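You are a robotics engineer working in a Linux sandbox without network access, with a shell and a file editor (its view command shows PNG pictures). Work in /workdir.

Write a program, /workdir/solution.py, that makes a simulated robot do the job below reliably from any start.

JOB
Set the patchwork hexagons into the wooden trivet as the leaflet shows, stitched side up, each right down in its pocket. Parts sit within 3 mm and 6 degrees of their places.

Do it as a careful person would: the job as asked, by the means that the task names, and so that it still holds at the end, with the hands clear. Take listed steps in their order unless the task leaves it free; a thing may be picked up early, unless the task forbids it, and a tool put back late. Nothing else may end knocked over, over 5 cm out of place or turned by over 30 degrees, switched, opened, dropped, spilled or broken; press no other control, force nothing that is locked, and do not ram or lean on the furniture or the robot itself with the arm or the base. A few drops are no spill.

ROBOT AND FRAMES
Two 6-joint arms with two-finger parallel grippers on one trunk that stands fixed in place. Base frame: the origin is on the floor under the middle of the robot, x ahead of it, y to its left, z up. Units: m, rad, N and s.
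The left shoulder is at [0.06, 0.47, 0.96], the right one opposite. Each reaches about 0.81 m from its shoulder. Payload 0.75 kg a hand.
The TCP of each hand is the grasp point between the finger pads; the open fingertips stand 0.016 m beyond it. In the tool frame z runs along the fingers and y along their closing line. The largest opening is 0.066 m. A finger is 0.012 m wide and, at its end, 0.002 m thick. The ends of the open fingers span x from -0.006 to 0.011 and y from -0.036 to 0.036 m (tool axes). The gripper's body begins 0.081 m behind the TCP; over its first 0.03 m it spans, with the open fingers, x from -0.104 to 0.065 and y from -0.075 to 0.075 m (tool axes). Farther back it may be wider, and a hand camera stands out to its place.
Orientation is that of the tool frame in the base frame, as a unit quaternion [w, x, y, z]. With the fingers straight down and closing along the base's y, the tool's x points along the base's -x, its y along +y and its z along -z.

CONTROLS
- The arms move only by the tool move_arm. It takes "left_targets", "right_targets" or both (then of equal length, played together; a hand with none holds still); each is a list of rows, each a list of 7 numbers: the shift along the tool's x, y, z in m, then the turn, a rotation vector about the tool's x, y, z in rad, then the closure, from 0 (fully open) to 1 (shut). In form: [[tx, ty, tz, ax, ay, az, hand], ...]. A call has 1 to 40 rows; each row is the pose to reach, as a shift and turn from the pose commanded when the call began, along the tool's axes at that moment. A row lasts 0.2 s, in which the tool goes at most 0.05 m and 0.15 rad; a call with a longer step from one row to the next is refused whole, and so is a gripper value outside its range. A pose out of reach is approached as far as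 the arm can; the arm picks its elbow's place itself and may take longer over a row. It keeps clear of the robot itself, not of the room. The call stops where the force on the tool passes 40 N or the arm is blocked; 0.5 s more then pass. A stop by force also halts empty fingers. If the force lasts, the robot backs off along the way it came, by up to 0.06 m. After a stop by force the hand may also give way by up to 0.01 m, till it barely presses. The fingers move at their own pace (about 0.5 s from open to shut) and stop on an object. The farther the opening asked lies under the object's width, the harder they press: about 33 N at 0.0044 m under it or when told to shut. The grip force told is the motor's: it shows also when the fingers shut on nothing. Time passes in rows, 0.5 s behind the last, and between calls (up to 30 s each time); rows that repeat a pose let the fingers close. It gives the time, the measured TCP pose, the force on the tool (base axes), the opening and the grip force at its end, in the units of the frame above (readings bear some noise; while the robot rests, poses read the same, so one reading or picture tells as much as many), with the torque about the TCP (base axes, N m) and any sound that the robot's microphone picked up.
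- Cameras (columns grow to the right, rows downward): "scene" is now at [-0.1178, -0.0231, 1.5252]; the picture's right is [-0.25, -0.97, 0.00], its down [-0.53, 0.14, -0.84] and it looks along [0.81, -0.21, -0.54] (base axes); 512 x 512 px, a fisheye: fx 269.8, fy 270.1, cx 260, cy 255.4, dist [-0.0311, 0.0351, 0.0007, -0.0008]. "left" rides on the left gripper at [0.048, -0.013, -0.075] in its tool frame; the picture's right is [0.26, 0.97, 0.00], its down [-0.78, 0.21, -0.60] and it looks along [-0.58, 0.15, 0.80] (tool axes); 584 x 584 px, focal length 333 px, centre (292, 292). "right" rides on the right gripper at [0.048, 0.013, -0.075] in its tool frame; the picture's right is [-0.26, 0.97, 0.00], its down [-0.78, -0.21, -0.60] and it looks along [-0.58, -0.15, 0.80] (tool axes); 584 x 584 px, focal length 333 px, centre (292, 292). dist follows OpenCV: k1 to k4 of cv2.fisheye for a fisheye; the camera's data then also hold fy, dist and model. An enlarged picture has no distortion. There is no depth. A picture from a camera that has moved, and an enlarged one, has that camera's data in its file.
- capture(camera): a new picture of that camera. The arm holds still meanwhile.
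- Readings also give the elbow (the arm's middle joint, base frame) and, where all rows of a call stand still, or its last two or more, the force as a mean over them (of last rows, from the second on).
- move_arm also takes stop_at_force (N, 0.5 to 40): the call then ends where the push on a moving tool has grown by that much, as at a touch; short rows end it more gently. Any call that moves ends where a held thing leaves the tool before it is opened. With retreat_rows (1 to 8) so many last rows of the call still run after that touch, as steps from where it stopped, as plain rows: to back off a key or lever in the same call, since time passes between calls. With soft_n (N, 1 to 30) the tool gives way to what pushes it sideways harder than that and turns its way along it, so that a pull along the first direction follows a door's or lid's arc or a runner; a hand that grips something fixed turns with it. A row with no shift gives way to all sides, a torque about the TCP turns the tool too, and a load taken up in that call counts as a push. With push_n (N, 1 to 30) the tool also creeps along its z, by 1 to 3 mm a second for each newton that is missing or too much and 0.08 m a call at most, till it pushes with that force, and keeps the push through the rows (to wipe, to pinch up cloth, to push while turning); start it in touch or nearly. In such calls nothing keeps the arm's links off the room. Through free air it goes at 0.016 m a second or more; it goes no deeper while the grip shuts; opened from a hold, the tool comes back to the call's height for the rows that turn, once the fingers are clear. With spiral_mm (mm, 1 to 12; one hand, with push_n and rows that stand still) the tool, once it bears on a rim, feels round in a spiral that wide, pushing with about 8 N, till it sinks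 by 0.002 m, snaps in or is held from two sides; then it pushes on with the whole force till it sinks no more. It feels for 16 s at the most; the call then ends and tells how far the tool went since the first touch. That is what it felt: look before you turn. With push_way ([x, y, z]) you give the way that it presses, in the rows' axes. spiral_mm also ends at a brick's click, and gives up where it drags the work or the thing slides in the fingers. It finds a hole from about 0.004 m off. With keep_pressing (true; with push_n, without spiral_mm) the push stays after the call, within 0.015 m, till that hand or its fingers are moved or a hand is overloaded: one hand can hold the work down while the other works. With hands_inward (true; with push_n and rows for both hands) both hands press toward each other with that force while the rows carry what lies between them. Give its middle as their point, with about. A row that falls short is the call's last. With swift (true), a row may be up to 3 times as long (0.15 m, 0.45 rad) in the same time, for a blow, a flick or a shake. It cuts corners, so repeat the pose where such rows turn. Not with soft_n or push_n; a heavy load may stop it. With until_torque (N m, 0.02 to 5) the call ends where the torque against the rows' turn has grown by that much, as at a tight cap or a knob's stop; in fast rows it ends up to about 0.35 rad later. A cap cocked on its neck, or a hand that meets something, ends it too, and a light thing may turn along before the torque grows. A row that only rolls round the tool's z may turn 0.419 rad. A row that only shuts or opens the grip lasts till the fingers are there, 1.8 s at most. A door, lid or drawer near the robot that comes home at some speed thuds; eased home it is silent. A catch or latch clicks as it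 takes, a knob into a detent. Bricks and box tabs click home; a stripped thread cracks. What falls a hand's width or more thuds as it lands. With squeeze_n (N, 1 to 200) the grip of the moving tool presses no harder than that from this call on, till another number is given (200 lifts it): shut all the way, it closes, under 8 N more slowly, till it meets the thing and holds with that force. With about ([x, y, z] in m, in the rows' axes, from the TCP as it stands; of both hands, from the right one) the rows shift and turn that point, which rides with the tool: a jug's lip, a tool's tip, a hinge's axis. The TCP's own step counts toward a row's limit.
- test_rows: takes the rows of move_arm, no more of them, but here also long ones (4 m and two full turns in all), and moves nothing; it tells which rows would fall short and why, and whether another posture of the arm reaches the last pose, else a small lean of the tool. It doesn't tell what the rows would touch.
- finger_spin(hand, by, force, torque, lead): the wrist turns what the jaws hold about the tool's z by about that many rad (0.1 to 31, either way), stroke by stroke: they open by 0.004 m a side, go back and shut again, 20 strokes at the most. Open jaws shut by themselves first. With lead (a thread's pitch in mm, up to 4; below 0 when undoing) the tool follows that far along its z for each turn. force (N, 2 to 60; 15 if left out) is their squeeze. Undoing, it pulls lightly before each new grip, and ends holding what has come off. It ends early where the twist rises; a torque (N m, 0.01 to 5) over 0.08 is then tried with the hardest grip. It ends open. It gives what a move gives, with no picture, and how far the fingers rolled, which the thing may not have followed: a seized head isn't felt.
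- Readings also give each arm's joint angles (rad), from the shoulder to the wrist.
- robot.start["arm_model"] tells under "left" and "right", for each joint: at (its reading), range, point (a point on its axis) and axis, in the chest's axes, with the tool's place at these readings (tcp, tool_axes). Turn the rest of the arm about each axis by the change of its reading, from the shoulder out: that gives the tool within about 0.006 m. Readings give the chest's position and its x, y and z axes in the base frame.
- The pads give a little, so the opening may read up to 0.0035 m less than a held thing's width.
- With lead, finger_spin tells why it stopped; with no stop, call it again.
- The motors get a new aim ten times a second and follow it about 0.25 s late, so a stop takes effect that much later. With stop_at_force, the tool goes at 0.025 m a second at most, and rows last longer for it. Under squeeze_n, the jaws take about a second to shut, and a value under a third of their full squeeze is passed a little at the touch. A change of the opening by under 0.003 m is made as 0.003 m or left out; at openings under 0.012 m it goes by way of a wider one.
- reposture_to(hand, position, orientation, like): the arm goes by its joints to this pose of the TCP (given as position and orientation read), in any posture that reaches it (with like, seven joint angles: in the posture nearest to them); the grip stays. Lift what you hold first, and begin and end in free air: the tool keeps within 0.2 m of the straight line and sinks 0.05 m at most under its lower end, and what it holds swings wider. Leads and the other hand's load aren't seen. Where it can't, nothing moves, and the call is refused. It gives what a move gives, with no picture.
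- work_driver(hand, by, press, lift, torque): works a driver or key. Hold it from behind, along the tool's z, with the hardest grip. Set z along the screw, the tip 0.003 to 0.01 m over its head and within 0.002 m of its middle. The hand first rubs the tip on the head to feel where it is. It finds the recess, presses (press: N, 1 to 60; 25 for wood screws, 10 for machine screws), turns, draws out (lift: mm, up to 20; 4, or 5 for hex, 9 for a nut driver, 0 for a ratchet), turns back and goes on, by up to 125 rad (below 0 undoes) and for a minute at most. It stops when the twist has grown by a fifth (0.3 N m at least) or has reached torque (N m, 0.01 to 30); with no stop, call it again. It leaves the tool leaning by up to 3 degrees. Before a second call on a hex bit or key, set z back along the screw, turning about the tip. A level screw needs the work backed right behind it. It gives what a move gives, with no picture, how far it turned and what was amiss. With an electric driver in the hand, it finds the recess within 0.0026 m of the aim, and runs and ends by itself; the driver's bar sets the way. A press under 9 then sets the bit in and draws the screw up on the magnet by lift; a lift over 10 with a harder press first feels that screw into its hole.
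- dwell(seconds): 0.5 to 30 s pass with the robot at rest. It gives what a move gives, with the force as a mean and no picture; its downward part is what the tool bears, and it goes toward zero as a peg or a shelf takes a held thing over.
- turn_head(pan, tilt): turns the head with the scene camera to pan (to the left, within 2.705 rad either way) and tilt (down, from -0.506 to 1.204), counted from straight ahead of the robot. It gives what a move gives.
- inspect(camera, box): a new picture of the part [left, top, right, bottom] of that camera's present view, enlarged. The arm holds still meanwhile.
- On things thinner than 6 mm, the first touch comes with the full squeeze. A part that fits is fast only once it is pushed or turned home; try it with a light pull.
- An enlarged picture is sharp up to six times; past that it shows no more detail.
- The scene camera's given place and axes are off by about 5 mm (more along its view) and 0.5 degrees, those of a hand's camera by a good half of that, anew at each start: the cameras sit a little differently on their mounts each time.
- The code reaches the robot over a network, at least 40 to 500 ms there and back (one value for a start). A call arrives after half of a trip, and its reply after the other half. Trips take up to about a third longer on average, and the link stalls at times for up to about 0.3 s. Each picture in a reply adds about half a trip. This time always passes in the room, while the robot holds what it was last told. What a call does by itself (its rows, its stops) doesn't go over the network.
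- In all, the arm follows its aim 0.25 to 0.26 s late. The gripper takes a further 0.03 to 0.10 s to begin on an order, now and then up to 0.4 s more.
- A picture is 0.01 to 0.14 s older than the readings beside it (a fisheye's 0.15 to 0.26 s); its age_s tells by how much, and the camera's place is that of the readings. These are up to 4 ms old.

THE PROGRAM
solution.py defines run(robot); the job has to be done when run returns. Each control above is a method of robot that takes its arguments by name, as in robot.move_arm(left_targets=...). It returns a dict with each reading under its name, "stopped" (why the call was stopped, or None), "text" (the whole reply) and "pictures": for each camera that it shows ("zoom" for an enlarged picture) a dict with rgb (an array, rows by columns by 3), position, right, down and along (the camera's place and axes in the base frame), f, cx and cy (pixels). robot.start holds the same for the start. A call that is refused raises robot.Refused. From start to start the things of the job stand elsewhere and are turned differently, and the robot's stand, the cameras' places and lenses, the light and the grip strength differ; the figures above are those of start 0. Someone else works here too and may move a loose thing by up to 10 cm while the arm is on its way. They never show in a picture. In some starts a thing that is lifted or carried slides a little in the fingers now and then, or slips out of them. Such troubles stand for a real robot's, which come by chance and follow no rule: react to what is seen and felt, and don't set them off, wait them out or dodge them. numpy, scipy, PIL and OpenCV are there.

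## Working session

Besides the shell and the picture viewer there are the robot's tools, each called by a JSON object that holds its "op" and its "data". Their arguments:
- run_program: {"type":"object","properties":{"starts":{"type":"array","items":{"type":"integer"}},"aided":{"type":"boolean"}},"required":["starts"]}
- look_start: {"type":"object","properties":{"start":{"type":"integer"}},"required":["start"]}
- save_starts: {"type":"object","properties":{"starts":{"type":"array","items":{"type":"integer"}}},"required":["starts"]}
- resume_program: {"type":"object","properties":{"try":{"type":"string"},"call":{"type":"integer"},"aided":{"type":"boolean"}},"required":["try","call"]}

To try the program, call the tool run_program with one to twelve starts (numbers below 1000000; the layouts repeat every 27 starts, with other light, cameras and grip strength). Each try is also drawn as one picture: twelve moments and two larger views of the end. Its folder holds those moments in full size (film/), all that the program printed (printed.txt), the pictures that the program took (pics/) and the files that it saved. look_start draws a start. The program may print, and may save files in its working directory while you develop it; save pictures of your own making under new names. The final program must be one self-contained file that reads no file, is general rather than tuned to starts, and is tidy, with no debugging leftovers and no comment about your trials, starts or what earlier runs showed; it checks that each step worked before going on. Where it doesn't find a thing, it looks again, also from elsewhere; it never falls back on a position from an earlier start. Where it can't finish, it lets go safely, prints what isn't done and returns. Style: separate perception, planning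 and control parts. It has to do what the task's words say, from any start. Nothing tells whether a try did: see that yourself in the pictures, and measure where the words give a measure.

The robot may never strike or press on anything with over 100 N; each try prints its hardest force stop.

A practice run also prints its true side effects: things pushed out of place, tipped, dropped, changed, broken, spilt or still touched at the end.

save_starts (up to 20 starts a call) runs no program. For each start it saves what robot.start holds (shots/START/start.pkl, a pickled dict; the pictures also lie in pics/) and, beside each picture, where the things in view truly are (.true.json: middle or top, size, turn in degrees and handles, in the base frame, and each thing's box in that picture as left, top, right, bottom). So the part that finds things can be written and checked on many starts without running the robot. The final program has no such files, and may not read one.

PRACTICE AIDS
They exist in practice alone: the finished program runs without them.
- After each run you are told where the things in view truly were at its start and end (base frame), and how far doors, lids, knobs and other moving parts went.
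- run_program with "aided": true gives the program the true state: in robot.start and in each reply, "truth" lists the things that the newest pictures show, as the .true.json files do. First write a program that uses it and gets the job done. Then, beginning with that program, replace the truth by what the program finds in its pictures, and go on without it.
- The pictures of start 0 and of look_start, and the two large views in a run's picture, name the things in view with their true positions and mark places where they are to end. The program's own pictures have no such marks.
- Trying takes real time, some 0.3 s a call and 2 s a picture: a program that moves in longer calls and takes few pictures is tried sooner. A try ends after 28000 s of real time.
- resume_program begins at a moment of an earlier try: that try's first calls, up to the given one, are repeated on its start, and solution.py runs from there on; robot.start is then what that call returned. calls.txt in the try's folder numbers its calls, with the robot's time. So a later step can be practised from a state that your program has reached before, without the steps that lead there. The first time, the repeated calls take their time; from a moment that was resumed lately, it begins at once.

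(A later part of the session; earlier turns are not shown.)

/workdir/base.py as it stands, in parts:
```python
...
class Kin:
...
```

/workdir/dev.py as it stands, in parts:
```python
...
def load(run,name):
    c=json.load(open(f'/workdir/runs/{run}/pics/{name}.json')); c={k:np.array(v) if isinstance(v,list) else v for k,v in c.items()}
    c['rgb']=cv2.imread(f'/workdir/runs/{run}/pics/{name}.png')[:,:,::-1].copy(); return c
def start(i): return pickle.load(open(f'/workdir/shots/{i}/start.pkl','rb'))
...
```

{"op": "run_program", "data": {"starts": [1,2,3], "aided": true}}

```text
start 1: the program ran to its end; ended at 74 s after 62 calls; force stops 0; side effects: none; picture: runs/008_start1/film.png
truly, at the start (base frame, m): trivet base middle [0.576, -0.057, 0.756], turned -90.0 degrees; yellow hexagon middle [0.611, 0.13, 0.756], turned 118.0 degrees; yellow hexagon middle [0.694, 0.13, 0.756], turned 105.0 degrees; red hexagon middle [0.568, -0.329, 0.756], turned 122.0 degrees; red hexagon middle [0.723, -0.233, 0.756], turned -48.0 degrees; pink hexagon middle [0.651, -0.329, 0.756], turned 91.0 degrees; pink hexagon middle [0.527, 0.13, 0.756], turned 103.0 degrees; blue hexagon middle [0.66, 0.234, 0.756], turned -8.0 degrees; blue hexagon middle [0.384, -0.16, 0.754], turned 75.0 degrees; blue hexagon middle [0.407, 0.163, 0.756], turned 5.0 degrees; blue hexagon middle [0.526, -0.244, 0.756], turned 99.0 degrees; green hexagon middle [0.569, 0.215, 0.756], turned 138.0 degrees; green hexagon middle [0.464, -0.329, 0.756], turned 68.0 degrees; green hexagon middle [0.486, 0.215, 0.756], turned 127.0 degrees; green hexagon middle [0.61, -0.244, 0.756], turned 97.0 degrees; trivet parts board middle [0.568, -0.057, 0.744], turned -90.0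 degrees
truly, at the end (base frame, m): trivet base middle [0.576, -0.057, 0.756], turned -90.0 degrees; yellow hexagon middle [0.611, 0.13, 0.756], turned 118.0 degrees; yellow hexagon middle [0.694, 0.13, 0.756], turned 105.0 degrees; red hexagon middle [0.723, -0.233, 0.756], turned -48.0 degrees; pink hexagon middle [0.651, -0.329, 0.756], turned 91.0 degrees; pink hexagon middle [0.527, 0.13, 0.756], turned 103.0 degrees; blue hexagon middle [0.66, 0.234, 0.756], turned -8.0 degrees; blue hexagon middle [0.384, -0.16, 0.754], turned 75.0 degrees; blue hexagon middle [0.407, 0.163, 0.756], turned 5.0 degrees; blue hexagon middle [0.526, -0.244, 0.756], turned 99.0 degrees; green hexagon middle [0.569, 0.215, 0.756], turned 138.0 degrees; green hexagon middle [0.486, 0.215, 0.756], turned 127.0 degrees; trivet parts board middle [0.568, -0.057, 0.744], turned -90.0 degrees; patchwork trivet leaflet middle [0.902, 0.004, 0.873], turned -96.0 degrees; red napkin middle [0.695, 0.374, 0.762], its own corners [[0.606, 0.459, 0.759], [0.605, 0.294, 0.744], [0.774, 0.293, 0.771], [0.77, 0.459, 0.779]], 42% lying open; napkin tray middle [0.777, 0.375, 0.76], turned -90.0 degrees

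start 2: the program ran to its end; ended at 72 s after 62 calls; force stops 0; side effects: none; picture: runs/008_start2/film.png
truly, at the start (base frame, m): trivet base middle [0.519, 0.046, 0.756], turned -90.0 degrees; yellow hexagon middle [0.553, 0.233, 0.756], turned 118.0 degrees; yellow hexagon middle [0.636, 0.233, 0.756], turned 105.0 degrees; red hexagon middle [0.51, -0.225, 0.756], turned 123.0 degrees; red hexagon middle [0.635, -0.141, 0.756], turned 124.0 degrees; pink hexagon middle [0.593, -0.226, 0.756], turned 91.0 degrees; pink hexagon middle [0.444, 0.225, 0.756], turned -174.0 degrees; blue hexagon middle [0.594, 0.318, 0.756], turned 107.0 degrees; blue hexagon middle [0.33, -0.072, 0.754], turned -113.0 degrees; blue hexagon middle [0.356, 0.221, 0.756], turned -115.0 degrees; blue hexagon middle [0.468, -0.14, 0.756], turned 99.0 degrees; green hexagon middle [0.511, 0.319, 0.756], turned 138.0 degrees; green hexagon middle [0.413, -0.246, 0.756], turned 124.0 degrees; green hexagon middle [0.424, 0.362, 0.756], turned -11.0 degrees; green hexagon middle [0.538, -0.147, 0.756], turned 3.0 degrees; trivet parts board middle [0.511, 0.047, 0.744], turned -90.0 degrees
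truly, at the end (base frame, m): trivet base middle [0.519, 0.046, 0.756], turned -90.0 degrees; yellow hexagon middle [0.553, 0.233, 0.756], turned 118.0 degrees; yellow hexagon middle [0.636, 0.233, 0.756], turned 105.0 degrees; red hexagon middle [0.51, -0.225, 0.756], turned 123.0 degrees; red hexagon middle [0.635, -0.141, 0.756], turned 124.0 degrees; pink hexagon middle [0.593, -0.226, 0.756], turned 91.0 degrees; pink hexagon middle [0.444, 0.225, 0.756], turned -174.0 degrees; blue hexagon middle [0.594, 0.318, 0.756], turned 107.0 degrees; blue hexagon middle [0.33, -0.072, 0.754], turned -113.0 degrees; blue hexagon middle [0.356, 0.221, 0.756], turned -115.0 degrees; blue hexagon middle [0.468, -0.14, 0.756], turned 99.0 degrees; green hexagon middle [0.511, 0.319, 0.756], turned 138.0 degrees; green hexagon middle [0.413, -0.246, 0.756], turned 124.0 degrees; green hexagon middle [0.424, 0.362, 0.756], turned -11.0 degrees; green hexagon middle [0.538, -0.147, 0.756], turned 3.0 degrees; trivet parts board middle [0.511, 0.047, 0.744], turned -90.0 degrees

start 3: the program ran to its end; ended at 82 s after 62 calls; force stops 0; side effects: none; picture: runs/008_start3/film.png
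truly, at the start (base frame, m): trivet base middle [0.47, 0.15, 0.756], turned -90.0 degrees; yellow hexagon middle [0.504, 0.337, 0.756], turned 118.0 degrees; yellow hexagon middle [0.587, 0.337, 0.756], turned 105.0 degrees; red hexagon middle [0.462, -0.122, 0.756], turned 123.0 degrees; red hexagon middle [0.611, -0.038, 0.756], turned 58.0 degrees; pink hexagon middle [0.559, -0.159, 0.756], turned 11.0 degrees; pink hexagon middle [0.42, 0.337, 0.756], turned 103.0 degrees; blue hexagon middle [0.545, 0.414, 0.756], turned 164.0 degrees; blue hexagon middle [0.284, -0.036, 0.755], turned 71.0 degrees; blue hexagon middle [0.337, 0.337, 0.756], turned 136.0 degrees; blue hexagon middle [0.42, -0.037, 0.756], turned 100.0 degrees; green hexagon middle [0.462, 0.422, 0.756], turned 138.0 degrees; green hexagon middle [0.434, -0.252, 0.749], turned -144.0 degrees; green hexagon middle [0.368, 0.441, 0.756], turned -178.0 degrees; green hexagon middle [0.504, -0.037, 0.756], turned 98.0 degrees; trivet parts board middle [0.462, 0.15, 0.744], turned -90.0 degrees
truly, at the end (base frame, m): trivet base middle [0.47, 0.15, 0.756], turned -90.0 degrees; yellow hexagon middle [0.504, 0.337, 0.756], turned 118.0 degrees; yellow hexagon middle [0.587, 0.337, 0.756], turned 105.0 degrees; red hexagon middle [0.462, -0.122, 0.756], turned 123.0 degrees; red hexagon middle [0.611, -0.038, 0.756], turned 58.0 degrees; pink hexagon middle [0.559, -0.159, 0.756], turned 11.0 degrees; pink hexagon middle [0.42, 0.337, 0.756], turned 103.0 degrees; blue hexagon middle [0.545, 0.414, 0.756], turned 164.0 degrees; blue hexagon middle [0.284, -0.036, 0.755], turned 71.0 degrees; blue hexagon middle [0.337, 0.337, 0.756], turned 136.0 degrees; blue hexagon middle [0.42, -0.037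, 0.756], turned 100.0 degrees; green hexagon middle [0.462, 0.422, 0.756], turned 138.0 degrees; green hexagon middle [0.434, -0.252, 0.749], turned -144.0 degrees; green hexagon middle [0.368, 0.441, 0.756], turned -178.0 degrees; green hexagon middle [0.504, -0.037, 0.756], turned 98.0 degrees; trivet parts board middle [0.462, 0.15, 0.744], turned -90.0 degrees
```

```bash
cd /workdir; python3 - <<'EOF'
from base import *
for st in (1,2,3):
    Lg=pickle.load(open(f'runs/008_start{st}/log.pkl','rb')); s=pickle.load(open(f'shots/{st}/start.pkl','rb'))
    E=[e for e in Lg if 'qc' in e]
    for a,b in zip(E[::2],E[1::2]):
        sd=a['side']; k=Kin(s,sd); qa=np.array(a['rep'][sd+'_joint angles'])[k.idx]-a['qc']; qb=np.array(b['rep'][sd+'_joint angles'])[k.idx]-b['qc']
        w=a['p']-0.2*a['R'][:,2]-k.pt[1]
        bad=[kk for e in (a,b) for kk in e['rep'] if 'reach' in kk]
        print(st,sd[0],f'{np.hypot(*w[:2]):.2f}','mid',((qa+qb)*500).round(0).astype(int),'half',((qa-qb)*500*[1,-1,1,1,1,1]).round(0).astype(int),'q',a['qc'].round(2)[[1,2,4]],bad and 'X' or '')
EOF
```

```text
1 l 0.37 mid [ 0 16  5  1  2  0] half [ 4 10  8  5  1  0] q [0.2  1.96 0.82] 
1 l 0.42 mid [-1 20  9  2 -1 -2] half [ 5 13  8  2  4  6] q [0.35 1.76 0.71] 
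1 l 0.47 mid [ 0 21  9 -1  4 -1] half [ 6 14 10  2  4  7] q [0.52 1.5  0.72] 
1 l 0.53 mid [ 1 24  9  0  6  3] half [ 5 14  7  5  3  4] q [0.71 1.18 0.77] 
1 l 0.57 mid [ 0 26 13  2  1 -1] half [ 5 16  9  4  4  0] q [0.93 0.8  0.85] 
1 l 0.58 mid [ 0 30  9  0  3  0] half [ 4 18 10  5  2  0] q [1.02 0.68 0.78] 
1 r 0.37 mid [ 1 15  6 -1  6  0] half [ 7 11  8  3  4  2] q [0.2  1.96 0.82] 
1 r 0.42 mid [-2 17  9  3  0 -4] half [ 6 13 11  1  2  7] q [0.35 1.76 0.71] 
1 r 0.47 mid [ 1 22 11 -4  0  3] half [ 7 16 11  3  2  1] q [0.52 1.5  0.72] 
1 r 0.53 mid [ 0 22 13  2  3  3] half [ 6 17 11  3  1  5] q [0.71 1.18 0.77] 
1 r 0.57 mid [ 1 27 10  0  3  5] half [ 5 14  4  5  5  2] q [0.93 0.8  0.85] 
1 r 0.58 mid [ 2 26 11 -2  3  5] half [ 6 14  1  3  8  3] q [1.02 0.68 0.78] 
2 l 0.37 mid [ 0 14 12 -3 -4  3] half [ 4 11  9  6  5  1] q [0.2  1.96 0.82] 
2 l 0.42 mid [ 0 17 11 -2 -1 -1] half [ 6 11 10  2  2  6] q [0.35 1.76 0.71] 
2 l 0.47 mid [ 1 21 11  1  1 -1] half [ 7 14  6  3  8  3] q [0.52 1.5  0.72] 
2 l 0.53 mid [ 0 24 10 -1  3 -2] half [ 4 14  6  4  5  3] q [0.71 1.18 0.77] 
2 l 0.57 mid [ 1 28  8  0  6  3] half [ 7 16  4  5 11  4] q [0.93 0.8  0.85] 
2 l 0.58 mid [ 1 26 13 -2  3  4] half [ 5 18 13  7  1  4] q [1.02 0.68 0.78] 
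2 r 0.37 mid [ 0 13 11  2 -1 -1] half [ 4  9  9  4  2 -1] q [0.2  1.96 0.82] 
2 r 0.42 mid [ 1 20  7  1  0 -2] half [ 6 10  5  5  5  6] q [0.35 1.76 0.71] 
2 r 0.47 mid [ 0 24  6  3  3 -4] half [ 6 11  5  3  4  1] q [0.52 1.5  0.72] 
2 r 0.53 mid [ 1 26  9  2  3  1] half [ 5 13  6  3  2  6] q [0.71 1.18 0.77] 
2 r 0.57 mid [ 0 30  4  1  5  2] half [ 6 18 10  2  2  4] q [0.93 0.8  0.85] 
2 r 0.58 mid [ 0 27 10  1  3  4] half [ 4 14  5  4  3  1] q [1.02 0.68 0.78] 
3 l 0.37 mid [-1 17  7  4 -1 -5] half [ 5 10  7  1  2  4] q [0.2  1.96 0.82] 
3 l 0.42 mid [ 0 20  7  2  1  1] half [ 4 14 12  4 -3  3] q [0.35 1.76 0.71] 
3 l 0.47 mid [ 0 23 11  1 -3 -1] half [ 4 13  8  4  3  5] q [0.52 1.5  0.72] 
3 l 0.53 mid [ 0 24 10 -1  2  1] half [ 4 13  3  4  6  3] q [0.71 1.18 0.77] 
3 l 0.57 mid [-1 26 14  3 -3 -1] half [ 4 19 13  3  2  4] q [0.93 0.8  0.85] 
3 l 0.58 mid [-1 27 11  3  2 -2] half [ 4 15  5  6  6  0] q [1.02 0.68 0.78] 
3 r 0.37 mid [-2 15 11  2 -3 -1] half [ 5 10 11  1 -1  1] q [0.2  1.96 0.82] 
3 r 0.42 mid [ 1 20  6  0  3  6] half [ 5 13 13  1 -2  6] q [0.35 1.76 0.71] 
3 r 0.47 mid [-1 21 11  1  1  4] half [ 5 15 11  3  3  4] q [0.52 1.5  0.72] 
3 r 0.53 mid [ 0 25 10  3  4  0] half [ 4 15  6  5  7  3] q [0.71 1.18 0.77] 
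3 r 0.57 mid [ 0 28 10  0  3  3] half [ 5 13  2  5  7  2] q [0.93 0.8  0.85] 
3 r 0.58 mid [ 0 27 15 -3 -1  5] half [ 4 18 12  4 -4  3] q [1.02 0.68 0.78] 
```

```bash
cd /workdir && ls -la . src my runs && cat src/a_geometry.py
```

```text
.:
total 84
drwxr-xr-x  8 agent agent 4096 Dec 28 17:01 .
drwxr-xr-x 22 root  root  4096 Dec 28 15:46 ..
-rw-r--r--  1 agent agent 1620 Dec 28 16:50 an1.py
-rw-r--r--  1 agent agent 4674 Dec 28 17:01 base.py
-rw-r--r--  1 agent agent 1370 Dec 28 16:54 dev.py
-rw-r--r--  1 agent agent 1001 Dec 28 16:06 geo1.py
-rw-r--r--  1 agent agent 3637 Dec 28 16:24 geo2.py
-rw-r--r--  1 agent agent  582 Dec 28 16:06 mont.py
drwxr-xr-x  2 agent agent 4096 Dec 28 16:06 my
drwxr-xr-x  2 agent agent 4096 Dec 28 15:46 pics
drwxr-xr-x 10 agent agent 4096 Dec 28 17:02 runs
drwxr-xr-x 29 agent agent 4096 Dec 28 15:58 shots
-rw-r--r--  1 agent agent 5374 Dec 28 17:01 solution.py
drwxr-xr-x  2 agent agent 4096 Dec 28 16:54 src
drwxr-xr-x  3 agent agent 4096 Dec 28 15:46 start0
-rw-r--r--  1 agent agent 1769 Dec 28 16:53 stat1.py
-rw-r--r--  1 agent agent 1584 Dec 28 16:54 t1.py
-rw-r--r--  1 agent agent 1168 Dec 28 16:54 t2.py
-rw-r--r--  1 agent agent 4044 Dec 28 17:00 t3.py

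my:
total 43688
drwxr-xr-x 2 agent agent    4096 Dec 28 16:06 .
drwxr-xr-x 8 agent agent    4096 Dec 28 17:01 ..
-rw-r--r-- 1 agent agent  393110 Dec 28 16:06 007_zoom.png
-rw-r--r-- 1 agent agent  529953 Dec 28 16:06 021_left.png
-rw-r--r-- 1 agent agent  539904 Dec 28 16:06 025_left.png
-rw-r--r-- 1 agent agent  676417 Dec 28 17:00 a.png
-rw-r--r-- 1 agent agent 2971461 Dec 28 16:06 b.png
-rw-r--r-- 1 agent agent 4822902 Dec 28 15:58 left_0.png
-rw-r--r-- 1 agent agent 4883775 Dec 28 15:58 left_1.png
-rw-r--r-- 1 agent agent 4598180 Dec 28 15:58 left_2.png
-rw-r--r-- 1 agent agent 4612189 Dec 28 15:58 right_0.png
-rw-r--r-- 1 agent agent 4499394 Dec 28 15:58 right_1.png
-rw-r--r-- 1 agent agent 4489224 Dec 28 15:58 right_2.png
-rw-r--r-- 1 agent agent 3985900 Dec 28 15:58 scene_0.png
-rw-r--r-- 1 agent agent 3842104 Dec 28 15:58 scene_1.png
-rw-r--r-- 1 agent agent 3846239 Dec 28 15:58 scene_2.png

runs:
total 40
drwxr-xr-x 10 agent agent 4096 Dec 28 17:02 .
drwxr-xr-x  8 agent agent 4096 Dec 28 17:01 ..
drwxr-xr-x  4 agent agent 4096 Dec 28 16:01 003_start0
drwxr-xr-x  4 agent agent 4096 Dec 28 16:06 004_start0
drwxr-xr-x  4 agent agent 4096 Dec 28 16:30 005_start0
drwxr-xr-x  4 agent agent 4096 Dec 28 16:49 006_start5
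drwxr-xr-x  4 agent agent 4096 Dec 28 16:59 007_start7
drwxr-xr-x  4 agent agent 4096 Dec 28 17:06 008_start1
drwxr-xr-x  4 agent agent 4096 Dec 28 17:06 008_start2
drwxr-xr-x  4 agent agent 4096 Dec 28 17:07 008_start3

src:
total 28
drwxr-xr-x 2 agent agent  4096 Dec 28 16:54 .
drwxr-xr-x 8 agent agent  4096 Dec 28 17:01 ..
-rw-r--r-- 1 agent agent  4188 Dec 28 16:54 a_geometry.py
-rw-r--r-- 1 agent agent 10844 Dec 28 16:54 b_vision.py
"""Set the patchwork hexagons into the wooden trivet, in the leaflet's order.

The head camera surveys the table. Each hexagon is then taken and set with a leaning hand whose camera
looks down on it; models of the hexagons and the trivet are fitted to its pictures to steer the hand.
"""
import itertools

import cv2
import numpy as np
from scipy.spatial.transform import Rotation

# ======================================================================================================
# What is known of the things and of the hand (m, rad)
# ======================================================================================================

TABLE_Z, BOARD_Z, TRIVET_Z = 0.740, 0.748, 0.765      # heights of the three tops
TRIVET_RADIUS = 0.125
PITCH, POCKET_WIDTH, POCKET_DEPTH = 0.0502, 0.0472, 0.007
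PIECE_WIDTH, PIECE_HEIGHT, PIECE_BEVEL, STITCH_RING = 0.046, 0.0165, 0.0015, 0.019

# The leaflet's steps: a colour and its pockets (pitches toward the handle, columns to the left).
LEAFLET = [("yellow", [(0.5, 0), (-0.5, 0)]),
           ("red", [(0, 1), (0, -1)]),
           ("pink", [(1.5, 0), (-1.5, 0)]),
           ("blue", [(1, 1), (1, -1), (-1, 1), (-1, -1)]),
           ("green", [(0.5, 2), (0.5, -2), (-0.5, 2), (-0.5, -2)])]
COLOUR_OF = {pocket: colour for colour, pockets in LEAFLET for pocket in pockets}
COLOURS = [colour for colour, _ in LEAFLET]

FULL_OPENING = 0.066
SIXTH = np.pi / 3
UP = np.array([0.0, 0.0, 1.0])
FLATS = np.array([[np.cos(k * SIXTH), np.sin(k * SIXTH), 0.0] for k in range(6)])


# ======================================================================================================
# Geometry. A pose is a 4 x 4 matrix. A hexagon's frame lies in the middle of its top, x across two flats.
# ======================================================================================================

def turn(vector):
    return cv2.Rodrigues(np.asarray(vector, float))[0]


def turn_vector(rotation):
    return Rotation.from_matrix(rotation).as_rotvec()


def pose(position=(0, 0, 0), rotation=np.eye(3)):
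    matrix = np.eye(4)
    matrix[:3, :3], matrix[:3, 3] = rotation, position
    return matrix


def level_pose(x, y, z, yaw):
    return pose([x, y, z], turn(UP * yaw))


def inverse(frame):
    return pose(-frame[:3, :3].T @ frame[:3, 3], frame[:3, :3].T)


def carry(frame, points):
    return np.asarray(points, float) @ frame[:3, :3].T + frame[:3, 3]


def nudged(frame, step):
    """The frame shifted by step[:3] and turned about its own origin by step[3:], in the outer axes."""
    return pose(frame[:3, 3] + step[:3], turn(step[3:]) @ frame[:3, :3])


def difference(frame, other):
    """The step that nudges other onto frame."""
    return np.r_[frame[:3, 3] - other[:3, 3], turn_vector(frame[:3, :3] @ other[:3, :3].T)]


def raised(frame, height):
    return pose(frame[:3, 3] + UP * height, frame[:3, :3])


def yaw_of(frame):
    return np.arctan2(frame[1, 0] - frame[0, 1], frame[0, 0] + frame[1, 1])


def tilt_of(frame):
    return np.arccos(np.clip(frame[2, 2], -1, 1))


def distance(frame, other):
    """Distance of two frames as seen from above."""
    return np.linalg.norm(frame[:2, 3] - other[:2, 3])


def spun(frame, sixths):
    return frame @ level_pose(0, 0, 0, sixths * SIXTH)


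def spun_like(frame, other):
    """Of a hexagon's six equal frames, the one nearest to other."""
    return spun(frame, round(yaw_of(inverse(frame) @ other) / SIXTH))


def unit(vectors):
    return vectors / np.maximum(np.linalg.norm(vectors, axis=-1, keepdims=True), 1e-12)


def ramp(values, low, high):
    return np.clip((values - low) / (high - low), 0, 1)


def hexagon(width, z=0.0):
    return (FLATS + np.roll(FLATS, -1, axis=0)) * width / 3 + UP * z


def pocket_middle(pocket):
    return np.array([pocket[0] * PITCH, pocket[1] * PITCH * np.sin(SIXTH), 0.0])


def seat(trivet, pocket):
    """Pose of a hexagon that sits right down in this pocket."""
    return trivet @ pose(pocket_middle(pocket) + UP * (PIECE_HEIGHT - POCKET_DEPTH))


PIECE_CORNERS = np.vstack([hexagon(PIECE_WIDTH - 2 * PIECE_BEVEL), hexagon(PIECE_WIDTH, -PIECE_BEVEL),
                           hexagon(PIECE_WIDTH, -PIECE_HEIGHT)])
```

```bash
cd /workdir && cat src/b_vision.py && cat base.py && cat dev.py && cat t3.py
```

```text
# ======================================================================================================
# Perception: pictures, and models fitted to their edges
# ======================================================================================================

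def chroma(rgb):
    """log(red / green) and log(blue / green): the same in light and in shade."""
    logs = np.log(rgb + 4.0)
    return logs[..., 0] - logs[..., 1], logs[..., 2] - logs[..., 1]


LIKENESS = {
    "yellow": lambda a, b: ramp(-b - 1.6 * np.abs(a), 0.2, 0.45),
    "red": lambda a, b: ramp(a, 0.4, 0.7) * ramp(b + 0.15 * a, -0.12, 0.04),
    "pink": lambda a, b: ramp(b - 0.14 * a, -0.005, 0.03) * ramp(a + 0.4 * b, 0.035, 0.09) * ramp(a, 0.75, 0.55),
    "blue": lambda a, b: ramp(b, 0.12, 0.3) * ramp(-a, 0.03, 0.15),
    "green": lambda a, b: ramp(np.minimum(-a, -b), 0.1, 0.3),
    "wood": lambda a, b: ramp(a, 0.1, 0.25) * ramp(-b, 0.04, 0.14),
    "floor": lambda a, b: ramp(-b - a, -0.1, 0.06) * ramp(-b, 0.04, 0.12) * ramp(b + 1.6 * np.abs(a), -0.4, -0.25)
                          * ramp(a, -0.06, 0.0),
    "board": lambda a, b: ramp(np.hypot(a, b), 0.12, 0.06),
}


class Picture:
    """A pinhole picture, white-balanced by the given gains, with its camera's pose."""

    def __init__(self, data, gains=(1, 1, 1)):
        axes = Rotation.from_matrix(np.c_[data["right"], data["down"], data["along"]]).as_matrix()
        self.pose = pose(data["position"], axes)
        self.f, self.centre = data["f"], np.array([data["cx"], data["cy"]]) - 0.5
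        self.raw = np.asarray(data["rgb"], np.float32)
        self.balance(gains)

    def balance(self, gains):
        self.rgb = cv2.GaussianBlur(self.raw, (0, 0), 0.7) * np.float32(gains)
        self.maps = {}

    @property
    def eye(self):
        return self.pose[:3, 3]

    def project(self, points):
        local = (points - self.eye) @ self.pose[:3, :3]
        return self.centre + self.f * local[..., :2] / np.maximum(local[..., 2:], 1e-3)

    def contains(self, pixels, margin=3):
        return ((pixels > margin) & (pixels < np.array(self.raw.shape[1::-1]) - 1 - margin)).all(-1)

    def pixels_per_metre(self, point):
        return self.f / max((point - self.eye) @ self.pose[:3, 2], 0.02)

    def likeness(self, kind):
        """For each pixel, from 0 to 1, how much it looks like that material."""
        if kind not in self.maps:
            brightness = self.rgb.max(-1)
            if kind == "finger":
                self.maps[kind] = ramp(brightness, 125, 70) * ramp(brightness - self.rgb.min(-1), 40, 20)
            else:
                self.maps[kind] = LIKENESS[kind](*chroma(self.rgb)) * ramp(brightness, 25, 55)
        return self.maps[kind]

    @staticmethod
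    def sample(image, pixels):
        return cv2.remap(image, pixels.astype(np.float32), None, cv2.INTER_LINEAR)


def peak(scores, values):
    """Per row, the index of the best score, refined by the parabola through the values there."""
    best, rows = scores[:, 1:-1].argmax(1) + 1, np.arange(len(scores))
    before, here, after = values[rows, best - 1], values[rows, best], values[rows, best + 1]
    shift = 0.5 * (before - after) / np.minimum(before - 2 * here + after, -1e-6)
    return best + np.clip(shift, -1, 1), scores[rows, best]


def find_marks(picture, points, tangents, outward, kind, reach):
    """Search across a model's lines, up to reach pixels away, for the border of a material or for stitches.

    Returns for each point the line's normal in the picture, the pixel found and its clarity from 0 to 1.
    """
    pixels = picture.project(points)
    along = unit(picture.project(points + 1e-4 * tangents) - pixels)
    normals = along[:, ::-1] * [1, -1]
    normals *= np.where(((picture.project(points + 1e-4 * outward) - pixels) * normals).sum(1) < 0, -1, 1)[:, None]
    steps = np.arange(-2 * np.ceil(reach) - 6, 2 * np.ceil(reach) + 7) / 2
    line = pixels[:, None] + steps[:, None] * normals[:, None]
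    lines = [line + side * along[:, None] for side in (-1.2, 0, 1.2)]
    colour = sum(picture.sample(picture.rgb, each) for each in lines) / 3
    light = colour.mean(-1)[:, 5:-5] + 40
    if kind == "stitch":
        white = colour.min(-1)
        values = white[:, 5:-5] - (white[:, :-10] + white[:, 10:]) / 2
        scores = (white[:, 5:-5] - np.maximum(white[:, :-10], white[:, 10:])) / light / 0.06
    else:
        values = np.linalg.norm(colour[:, 6:-4] - colour[:, 4:-6], axis=-1)
        share = sum(picture.sample(picture.likeness(kind), each) for each in lines) / 3
        scores = np.sqrt(values / light / 0.08) * (share[:, :-10] - share[:, 10:])
    steps = steps[5:-5]
    crest = np.ones_like(values, bool)
    crest[:, 1:-1] = (values[:, 1:-1] >= values[:, :-2]) & (values[:, 1:-1] >= values[:, 2:])
    index, clarity = peak(np.maximum(scores, 0) * crest * np.exp(-0.5 * (steps / reach) ** 2), values)
    return normals, pixels + (steps[0] + index / 2)[:, None] * normals, ramp(clarity, 0.15, 0.8)


def behind_pieces(points, eye, pieces, margin=0.0005):
    """Which points are hidden from the eye by one of the hexagons at these poses."""
    hidden = np.zeros(len(points), bool)
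    faces = np.vstack([FLATS, UP, -UP])
    limits = np.r_[np.full(6, PIECE_WIDTH / 2 + margin), margin, PIECE_HEIGHT]
    for piece in pieces:
        back = inverse(piece)
        start = carry(back, points) @ faces.T - limits
        slope = faces @ carry(back, eye) - limits - start
        crossing = -start / np.where(np.abs(slope) < 1e-9, 1e-9, slope)
        enter = np.where(slope < 0, crossing, 0).max(1)
        hidden |= enter < np.where(slope >= 0, crossing, 1).min(1)
    return hidden


def piece_lines(picture, piece, colour, stitches=True):
    """Points on a hexagon's outline and stitches: a list of (points, tangents, outward, kind)."""
    corners = carry(piece, PIECE_CORNERS)
    hull = corners[cv2.convexHull(picture.project(corners).astype(np.float32), returnPoints=False)[:, 0]]
    points, tangents = [], []
    for start, end in zip(hull, np.roll(hull, -1, axis=0)):
        count = int(np.linalg.norm(end - start) / 0.003)
        points += [start + (end - start) * (k + 1) / (count + 1) for k in range(count)]
        tangents += [end - start] * count
    points = np.array(points)
    lines = [(points, unit(np.array(tangents)), unit(points - corners.mean(0)), colour)]
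    if stitches:
        outward = np.repeat(FLATS, 4, axis=0)
        tangents = np.cross(UP, outward)
        dashes = outward * STITCH_RING + tangents * np.tile([-1.5, -0.5, 0.5, 1.5], 6)[:, None] * STITCH_RING * 0.289
        lines.append((carry(piece, dashes), tangents @ piece[:3, :3].T, outward @ piece[:3, :3].T, "stitch"))
    return lines


def trivet_lines(picture, trivet, filled):
    """Points on the borders of the empty pockets' floors and on the trivet's outline."""
    eye = carry(inverse(trivet), picture.eye)
    lines = []
    empty = [pocket for pocket in COLOUR_OF if pocket not in filled]
    if empty:
        outward = np.tile(np.repeat(FLATS, 4, axis=0), (len(empty), 1))
        tangents = np.cross(UP, outward)
        points = (np.repeat([pocket_middle(pocket) for pocket in empty], 24, axis=0) + outward * POCKET_WIDTH / 2
                  + tangents * np.tile([-0.008, -0.003, 0.003, 0.008], 6 * len(empty))[:, None])
        points[((eye - points) * outward).sum(1) < 0, 2] = -POCKET_DEPTH
        lines.append((points, tangents, outward, "floor"))
    angles = np.radians(np.arange(15, 346, 2.0))
    outward = np.c_[np.cos(angles), np.sin(angles), 0 * angles]
    points = outward * TRIVET_RADIUS
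    points[((eye - points) * outward).sum(1) > 0, 2] = BOARD_Z - TRIVET_Z
    lines.append((points, np.cross(UP, outward), outward, "wood"))
    axes = trivet[:3, :3].T
    return [(carry(trivet, points), tangents @ axes, outward @ axes, kind) for points, tangents, outward, kind in lines]


def shown(picture, lines, hidden=None):
    """The lines without their points outside the picture or, by the function hidden, out of sight."""
    kept = []
    for points, tangents, outward, kind in lines:
        keep = picture.contains(picture.project(points))
        if hidden is not None:
            keep &= ~hidden(points)
        if keep.any():
            kept.append((points[keep], tangents[keep], outward[keep], kind))
    return kept


class Fit:
    """A pose, the share of the model's visible points that the picture confirms, and their number."""

    def __init__(self, frame, quality=0.0, count=0, stitched=0.0):
        self.pose, self.quality, self.count, self.stitched = frame, quality, count, stitched


def fit_model(picture, lines_at, guess, spread, reach, prior=None):
    """Move a model from the guess till its lines lie on those of the picture.

    lines_at(pose) gives the visible lines, spread how far the pose may lie from the prior (three shifts and
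    three turns, in the prior's axes), and reach how far away lines are sought at first (m).
    """
    prior = guess if prior is None else prior
    to_prior = np.kron(np.eye(2), prior[:3, :3].T) / np.array(spread)[:, None]
    stiffness = to_prior.T @ to_prior
    frame, scale = guess, picture.pixels_per_metre(guess[:3, 3])
    reach, reaches = max(reach * scale, 2.0), []
    while reach > 2.0:
        reaches.append(reach)
        reach *= 0.72
    for reach in reaches + [2.0, 2.0]:
        lines = [line for line in lines_at(frame) if line[3] != "stitch" or reach < max(0.003 * scale, 2.1)]
        if not lines:
            return Fit(frame)
        points = np.vstack([line[0] for line in lines])
        normals, found, clarity = map(np.concatenate, zip(*(find_marks(picture, *line, reach) for line in lines)))
        own = carry(inverse(frame), points)
        for _ in range(3):
            points = carry(frame, own)
            misses = ((found - picture.project(points)) * normals).sum(1)
            local = (points - picture.eye) @ picture.pose[:3, :3]
            pull = np.c_[normals, -(normals * local[:, :2]).sum(1) / local[:, 2]] * picture.f / local[:, 2:]
            pull = pull @ picture.pose[:3, :3].T
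            jacobian = np.c_[pull, np.cross(points - frame[:3, 3], pull)]
            noise = 0.3 * reach
            weights = clarity / (1 + (misses / noise) ** 2) / (1.5 * noise) ** 2
            frame = nudged(frame, np.linalg.solve(jacobian.T @ (jacobian * weights[:, None]) + stiffness,
                                                  jacobian.T @ (weights * misses) + stiffness @ difference(prior, frame)))
    agree = clarity * np.exp(-0.5 * (misses / 0.9) ** 2)
    stitch = np.concatenate([np.full(len(line[0]), line[3] == "stitch") for line in lines])
    outline = agree[~stitch]
    return Fit(frame, outline.sum() / max(len(outline), 1), len(outline), agree[stitch].sum() / max(stitch.sum(), 1))
import numpy as np, cv2, pickle, time
from scipy.spatial.transform import Rotation as Rot
np.set_printoptions(suppress=True,linewidth=200)
def quat(q): return Rot.from_quat([q[1],q[2],q[3],q[0]]).as_matrix()
def toquat(R):
    q=Rot.from_matrix(R).as_quat(); return [float(q[3]),float(q[0]),float(q[1]),float(q[2])]
def rv(v): return cv2.Rodrigues(np.asarray(v,float))[0]
def logR(R): return Rot.from_matrix(R).as_rotvec()
DOWN=np.diag([-1.,1,-1])
def tool(az,tilt,flip=False):
    """fingers lean by tilt toward azimuth az (deg); flip: camera on top"""
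    R=rv([0,0,np.radians(az)])@rv([0,-np.radians(tilt),0])@DOWN
    return R@rv([0,0,np.pi]) if flip else R
class Kin:
    def __init__(s,start,side):
        m=start['arm_model'][side]; s.idx=[0,1,3,4,5,6]
        s.at=np.array(m['at'])[s.idx]; s.rng=np.array(m['range'])[s.idx]
        c=np.array(start['chest position'])
        s.pt=np.array(m['point'])[s.idx]+c; s.ax=np.array(m['axis'])[s.idx]; s.ax/=np.linalg.norm(s.ax,axis=1)[:,None]
        s.p0=np.array(m['tcp'])+c; s.R0=Rot.from_matrix(np.array(m['tool_axes']).T).as_matrix()
    def fk(s,q,jac=False):
        R=np.eye(3); t=np.zeros(3); A=[];P=[]
        for i in range(6):
            A.append(R@s.ax[i]); P.append(R@s.pt[i]+t)
            Ri=rv(s.ax[i]*(q[i]-s.at[i])); t=t+R@(s.pt[i]-Ri@s.pt[i]); R=R@Ri
        p=R@s.p0+t; R=R@s.R0
        if jac:
            A=np.array(A);P=np.array(P)
            return p,R,np.vstack([np.cross(A,p-P).T,A.T])
        return p,R
    def ik(s,p,R,q0):
        q=np.array(q0,float)
        for it in range(60):
            pp,RR,J=s.fk(q,True); e=np.r_[p-pp,logR(R@RR.T)]
            if np.abs(e).max()<1e-5: return q
            dq=np.linalg.solve(J.T@J+1e-5*np.eye(6),J.T@e); q+=dq*min(1,0.4/np.abs(dq).max()); q[2]=max(q[2],0.22)
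        return None
    def solve(s,p,R):
        sh=s.pt[1]; w=np.array(p)-0.2*R[:,2]-sh; az=np.arctan2(w[1],w[0])*s.ax[0][2]
        for roll in (0,2.5,-2.5):
            q=s.ik(np.array(p),R,[az,0.7,1.0,0,1.0,roll])
            if q is not None:
                q[5]=(q[5]+np.pi)%(2*np.pi)-np.pi
                return q
LOG=[]; VERB=False
class Arm:
    def __init__(s,robot,side):
        s.r=robot; s.side=side; s.kin=Kin(robot.start,side); s.g=0.; s.sync(robot.start)
    def read(s,rep):
        s.mp=np.array(rep[s.side+'_position']); s.mR=quat(rep[s.side+'_orientation']); s.q=np.array(rep[s.side+'_joint angles'])[s.kin.idx]
    def sync(s,rep):
        s.read(rep); s.p,s.R=s.mp,s.mR
    def rows(s,p,R,g,step=0.04,turn=0.13,hold=0):
        d=s.R.T@(np.array(p)-s.p); w=logR(s.R.T@R)
        n=int(max(1,np.ceil(np.linalg.norm(d)/step),np.ceil(np.linalg.norm(w)/turn)))
        rows=[[*(d*k/n),*(w*k/n),g] for k in range(1,n+1)]
        return [[float(x) for x in r] for r in rows+[rows[-1]]*hold]
    def report(s,rep,p,R):
        LOG.append(dict(side=s.side,p=p,R=R,g=s.g,rep=rep))
        extra=[k+': '+str(v) for k,v in rep.items() if 'reach' in k or 'sound' in k]
        if VERB: print(f"t={rep['t']} {s.side[0]} {p.round(4)} e {((s.mp-p)*1000).round(1)} r {np.degrees(logR(s.mR@R.T)).round(1)} F {rep[s.side+'_contact_force']} o {rep[s.side+'_opening']} {rep[s.side+'_finger_force']} q {s.q} {rep['stopped'] or ''} {extra or ''}")
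        if extra or rep['stopped']: s.sync(rep)
    def move(s,p=None,R=None,g=None,step=0.04,hold=0,**kw):
        p=s.p if p is None else np.array(p,float); R=s.R if R is None else R; g=s.g if g is None else g
        rep=s.r.move_arm(**{s.side+'_targets':s.rows(p,R,g,step,hold=hold)},**kw)
        s.p,s.R,s.g=p,R,g; s.read(rep); s.report(rep,p,R)
        return rep
    def posture(s,p,R):
        p=np.array(p,float); q=s.kin.solve(p,R)
        like=[float(x) for x in np.insert(q,2,0)]
        rep=s.r.reposture_to(hand=s.side,position=[float(x) for x in p],orientation=toquat(R),like=like)
        s.p,s.R=p,R; s.read(rep); s.report(rep,p,R)
    def cap(s):
        rep=s.r.capture(camera=s.side); LOG.append(dict(rep=rep,side=s.side)); return rep
def zoom(robot,cam,box):
    rep=robot.inspect(camera=cam,box=[int(b) for b in box]); LOG.append(dict(rep=rep)); return rep
def proj(c,P):
    d=np.asarray(P)-c['position']; x,y,z=d@c['right'],d@c['down'],d@c['along']
    if c.get('model')=='fisheye':
        r=np.hypot(x,y); th=np.arctan2(r,z); k=c['dist']; td=th*(1+k[0]*th**2+k[1]*th**4+k[2]*th**6+k[3]*th**8)
        return np.stack([c['cx']+c['f']*td*x/r,c['cy']+c['fy']*td*y/r],-1)
    return np.stack([c['cx']+c['f']*x/z,c['cy']+c['f']*y/z],-1)
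def zoomat(robot,c,P,half):
    u=proj(c,P); return zoom(robot,'scene',[u[0]-half,u[1]-half,u[0]+half,u[1]+half])
def save(name='log.pkl'): pickle.dump(LOG,open(name,'wb'))
import glob, json, pickle, sys, time
for _f in sorted(glob.glob('/workdir/src/[a-y]_*.py')): exec(compile(open(_f).read(),_f,'exec'))
np.set_printoptions(suppress=True,linewidth=200,precision=4)
def load(run,name):
    c=json.load(open(f'/workdir/runs/{run}/pics/{name}.json')); c={k:np.array(v) if isinstance(v,list) else v for k,v in c.items()}
    c['rgb']=cv2.imread(f'/workdir/runs/{run}/pics/{name}.png')[:,:,::-1].copy(); return c
def start(i): return pickle.load(open(f'/workdir/shots/{i}/start.pkl','rb'))
def truth(i):
    th={}
    for c in ['scene','left','right']:
        for t in json.load(open(f'/workdir/shots/{i}/pics/000_{c}.true.json'))['things']: th[(t['name'],tuple(t['centre']))]=t
    return list(th.values())
def draw(pic,lines,k=1,im=None,col=(0,255,0)):
    if im is None: im=cv2.resize(pic.raw[:,:,::-1].astype(np.uint8),None,fx=k,fy=k,interpolation=cv2.INTER_CUBIC)
    for l in lines:
        for u in pic.project(l[0]): cv2.circle(im,tuple((((u+0.5)*k-0.5)*16).round().astype(int)),14,col if l[3]!='stitch' else (255,0,255),-1,cv2.LINE_AA,4)
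    return im
def tool_of(rep,side):
    q=rep[side+'_orientation']; return pose(rep[side+'_position'],Rotation.from_quat(np.roll(q,-1)).as_matrix())
def show6(d): return f"[{d[0]*1e3:5.1f} {d[1]*1e3:5.1f} {d[2]*1e3:5.1f} |{np.degrees(d[3]):5.1f} {np.degrees(d[4]):5.1f} {np.degrees(d[5]):5.1f}]"
from dev import *
from scipy.optimize import least_squares
def inhand(c,T):
    pic=Picture(c); pic.pose=inverse(T)@pic.pose; return pic
groups=[]
Lg=pickle.load(open('runs/007_start7/log.pkl','rb')); G={'left':[],'right':[]}
for a,b in zip(Lg,Lg[1:]):
    if 'p' not in b and a['rep'][a['side']+'_opening']>0.015: G[b['side']].append((inhand(b['rep']['pictures'][b['side']],tool_of(a['rep'],a['side'])),a['rep'][a['side']+'_opening']))
side=[p for p,o in G['left'][6:]]; G['left']=G['left'][:6]
print([o for p,o in G['left']],[o for p,o in G['right']]); print(np.array([p.pose[:3,3] for p,o in G['left']])*1000)
groups=list(G.values())
for grp in groups:
    for p,o in grp: p.pose=grp[0][0].pose
for i in range(27):
    s=start(i)
    for sd in ('left','right'): groups.append([(inhand(s['pictures'][sd],tool_of(s,sd)),s[sd+'_opening'])])
def lines(g,o):
    xa,xb,z,y0,t,k1,k2,k3,k4=g; P=[];T=[];O=[]
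    for sg in (-1,1):
        m=np.array([1,sg,1.]); A=np.array([xa,o/2+y0,z]); B=np.array([xb,o/2+y0,z])
        for lam in np.linspace(0.004,0.04,10):
            d=np.array([k1,k2,-1]); P.append((A+[0,t,0]+lam*d)*m); T.append(d*m); O.append(np.array([0.5,1,0.5])*m)
            d=np.array([k3,k4,-1]); P.append((B+lam*d)*m); T.append(d*m); O.append(np.array([-1,-1,0])*m)
        for lam in np.linspace(0.2,0.8,5): P.append((A+lam*(B-A))*m); T.append([1,0,0]); O.append(np.array([0,-1,0.3])*m)
    return np.array(P),unit(np.array(T,float)),unit(np.array(O,float))
g=np.array([0.010,0.0,0.016,0.0,0.002,0.27,0.35,-0.15,0.05]); gs=np.array([.003,.003,.0003,.002,.001,.1,.1,.1,.1]); g0=g.copy()
X=np.zeros((len(groups),6)); xs=np.array([.002]*3+[.004]*3)
def prj(pic,x,P): return pic.project((P+x[:3])+np.cross(x[3:],P-pic.eye))
for reach in (25,20,15,10,7,5,3,2,2,2):
    n=9+X.size; H=np.diag(np.r_[1/gs**2,np.tile(1/xs**2,len(groups))]); b=H@np.r_[g0-g,-X.ravel()]; allr=[]
    for k,grp in enumerate(groups):
        for pic,o in grp:
            P,T,O=lines(g,o); Pm=P+X[k,:3]+np.cross(X[k,3:],P-pic.eye)
            N,F,C=find_marks(pic,Pm,T,O,'finger',reach); C=C*pic.contains(pic.project(Pm))
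            f=lambda g,x:((F-prj(pic,x,lines(g,o)[0]))*N).sum(1)
            r=f(g,X[k]); J=np.array([(r-f(g+e*1e-6,X[k]))/1e-6 for e in np.eye(9)]+[(r-f(g,X[k]+e*1e-6))/1e-6 for e in np.eye(6)]).T
            w=C/(1+(r/(0.3*reach))**2)/(0.3*reach)**2; ix=np.r_[np.arange(9),9+6*k+np.arange(6)]
            H[np.ix_(ix,ix)]+=J.T@(J*w[:,None]); b[ix]+=J.T@(w*r); allr.append(r[C>0.5])
    d=np.linalg.solve(H,b); g=g+d[:9]; X+=d[9:].reshape(-1,6)
print('g',g); print('mad',np.median(np.abs(np.concatenate(allr))),[np.median(np.abs(r)).round(2) for r in allr[:12]])
print('mount L mean',show6(X[2::2].mean(0)),'R',show6(X[3::2].mean(0)),'std',show6(X[2:].std(0)),show6(X[0]),show6(X[1]))

for k in (0,1):
    for pic,o in groups[k]:
        P,T,O=lines(g,o); Pm=P+X[k,:3]+np.cross(X[k,3:],P-pic.eye); N,F,C=find_marks(pic,Pm,T,O,'finger',3)
        r=((F-pic.project(Pm))*N).sum(1); dy=np.zeros_like(P); dy[:25,1]=-1e-3; dy[25:,1]=1e-3; J=((pic.project(Pm+dy)-pic.project(Pm))*N).sum(1); w=C*pic.contains(pic.project(Pm))
        print(o,[round(float((J*w*r)[s].sum()/(J*w*J)[s].sum()),2) for s in (slice(0,25),slice(25,50))],end='; ')
    print()
rep=[e for e in Lg if 'p' in e][-2]['rep']; pic=Picture(Lg[-3]['rep']['pictures']['left']); TR=tool_of(rep,'right')
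im=cv2.resize(np.clip(pic.raw[:,:,::-1]*1.6,0,255).astype(np.uint8),None,fx=3,fy=3,interpolation=cv2.INTER_CUBIC)
def box(c,h,R,col):
    V=np.array(list(itertools.product((-1,1),repeat=3)))*h@R.T+c; U=(pic.project(carry(TR,V))*3+1).astype(int)
    for i in range(8):
        for b in (1,2,4):
            if not i&b: cv2.line(im,tuple(U[i]),tuple(U[i|b]),col,1,cv2.LINE_AA)
box([-0.0825,0,-0.1046],[.021,.021,.0115],turn([0,np.radians(25),0]),(0,255,0))
box([0.0034,0,0.016],[.005,.033,0],np.eye(3),(0,0,255))
box([0.048,0.013,-0.075],[.003,.003,.003],np.eye(3),(0,0,255))
box([0,0,-0.088],[.02,.075,.007],np.eye(3),(255,0,255))
cv2.imwrite('my/a.png',im[700:1450,600:1400])
```

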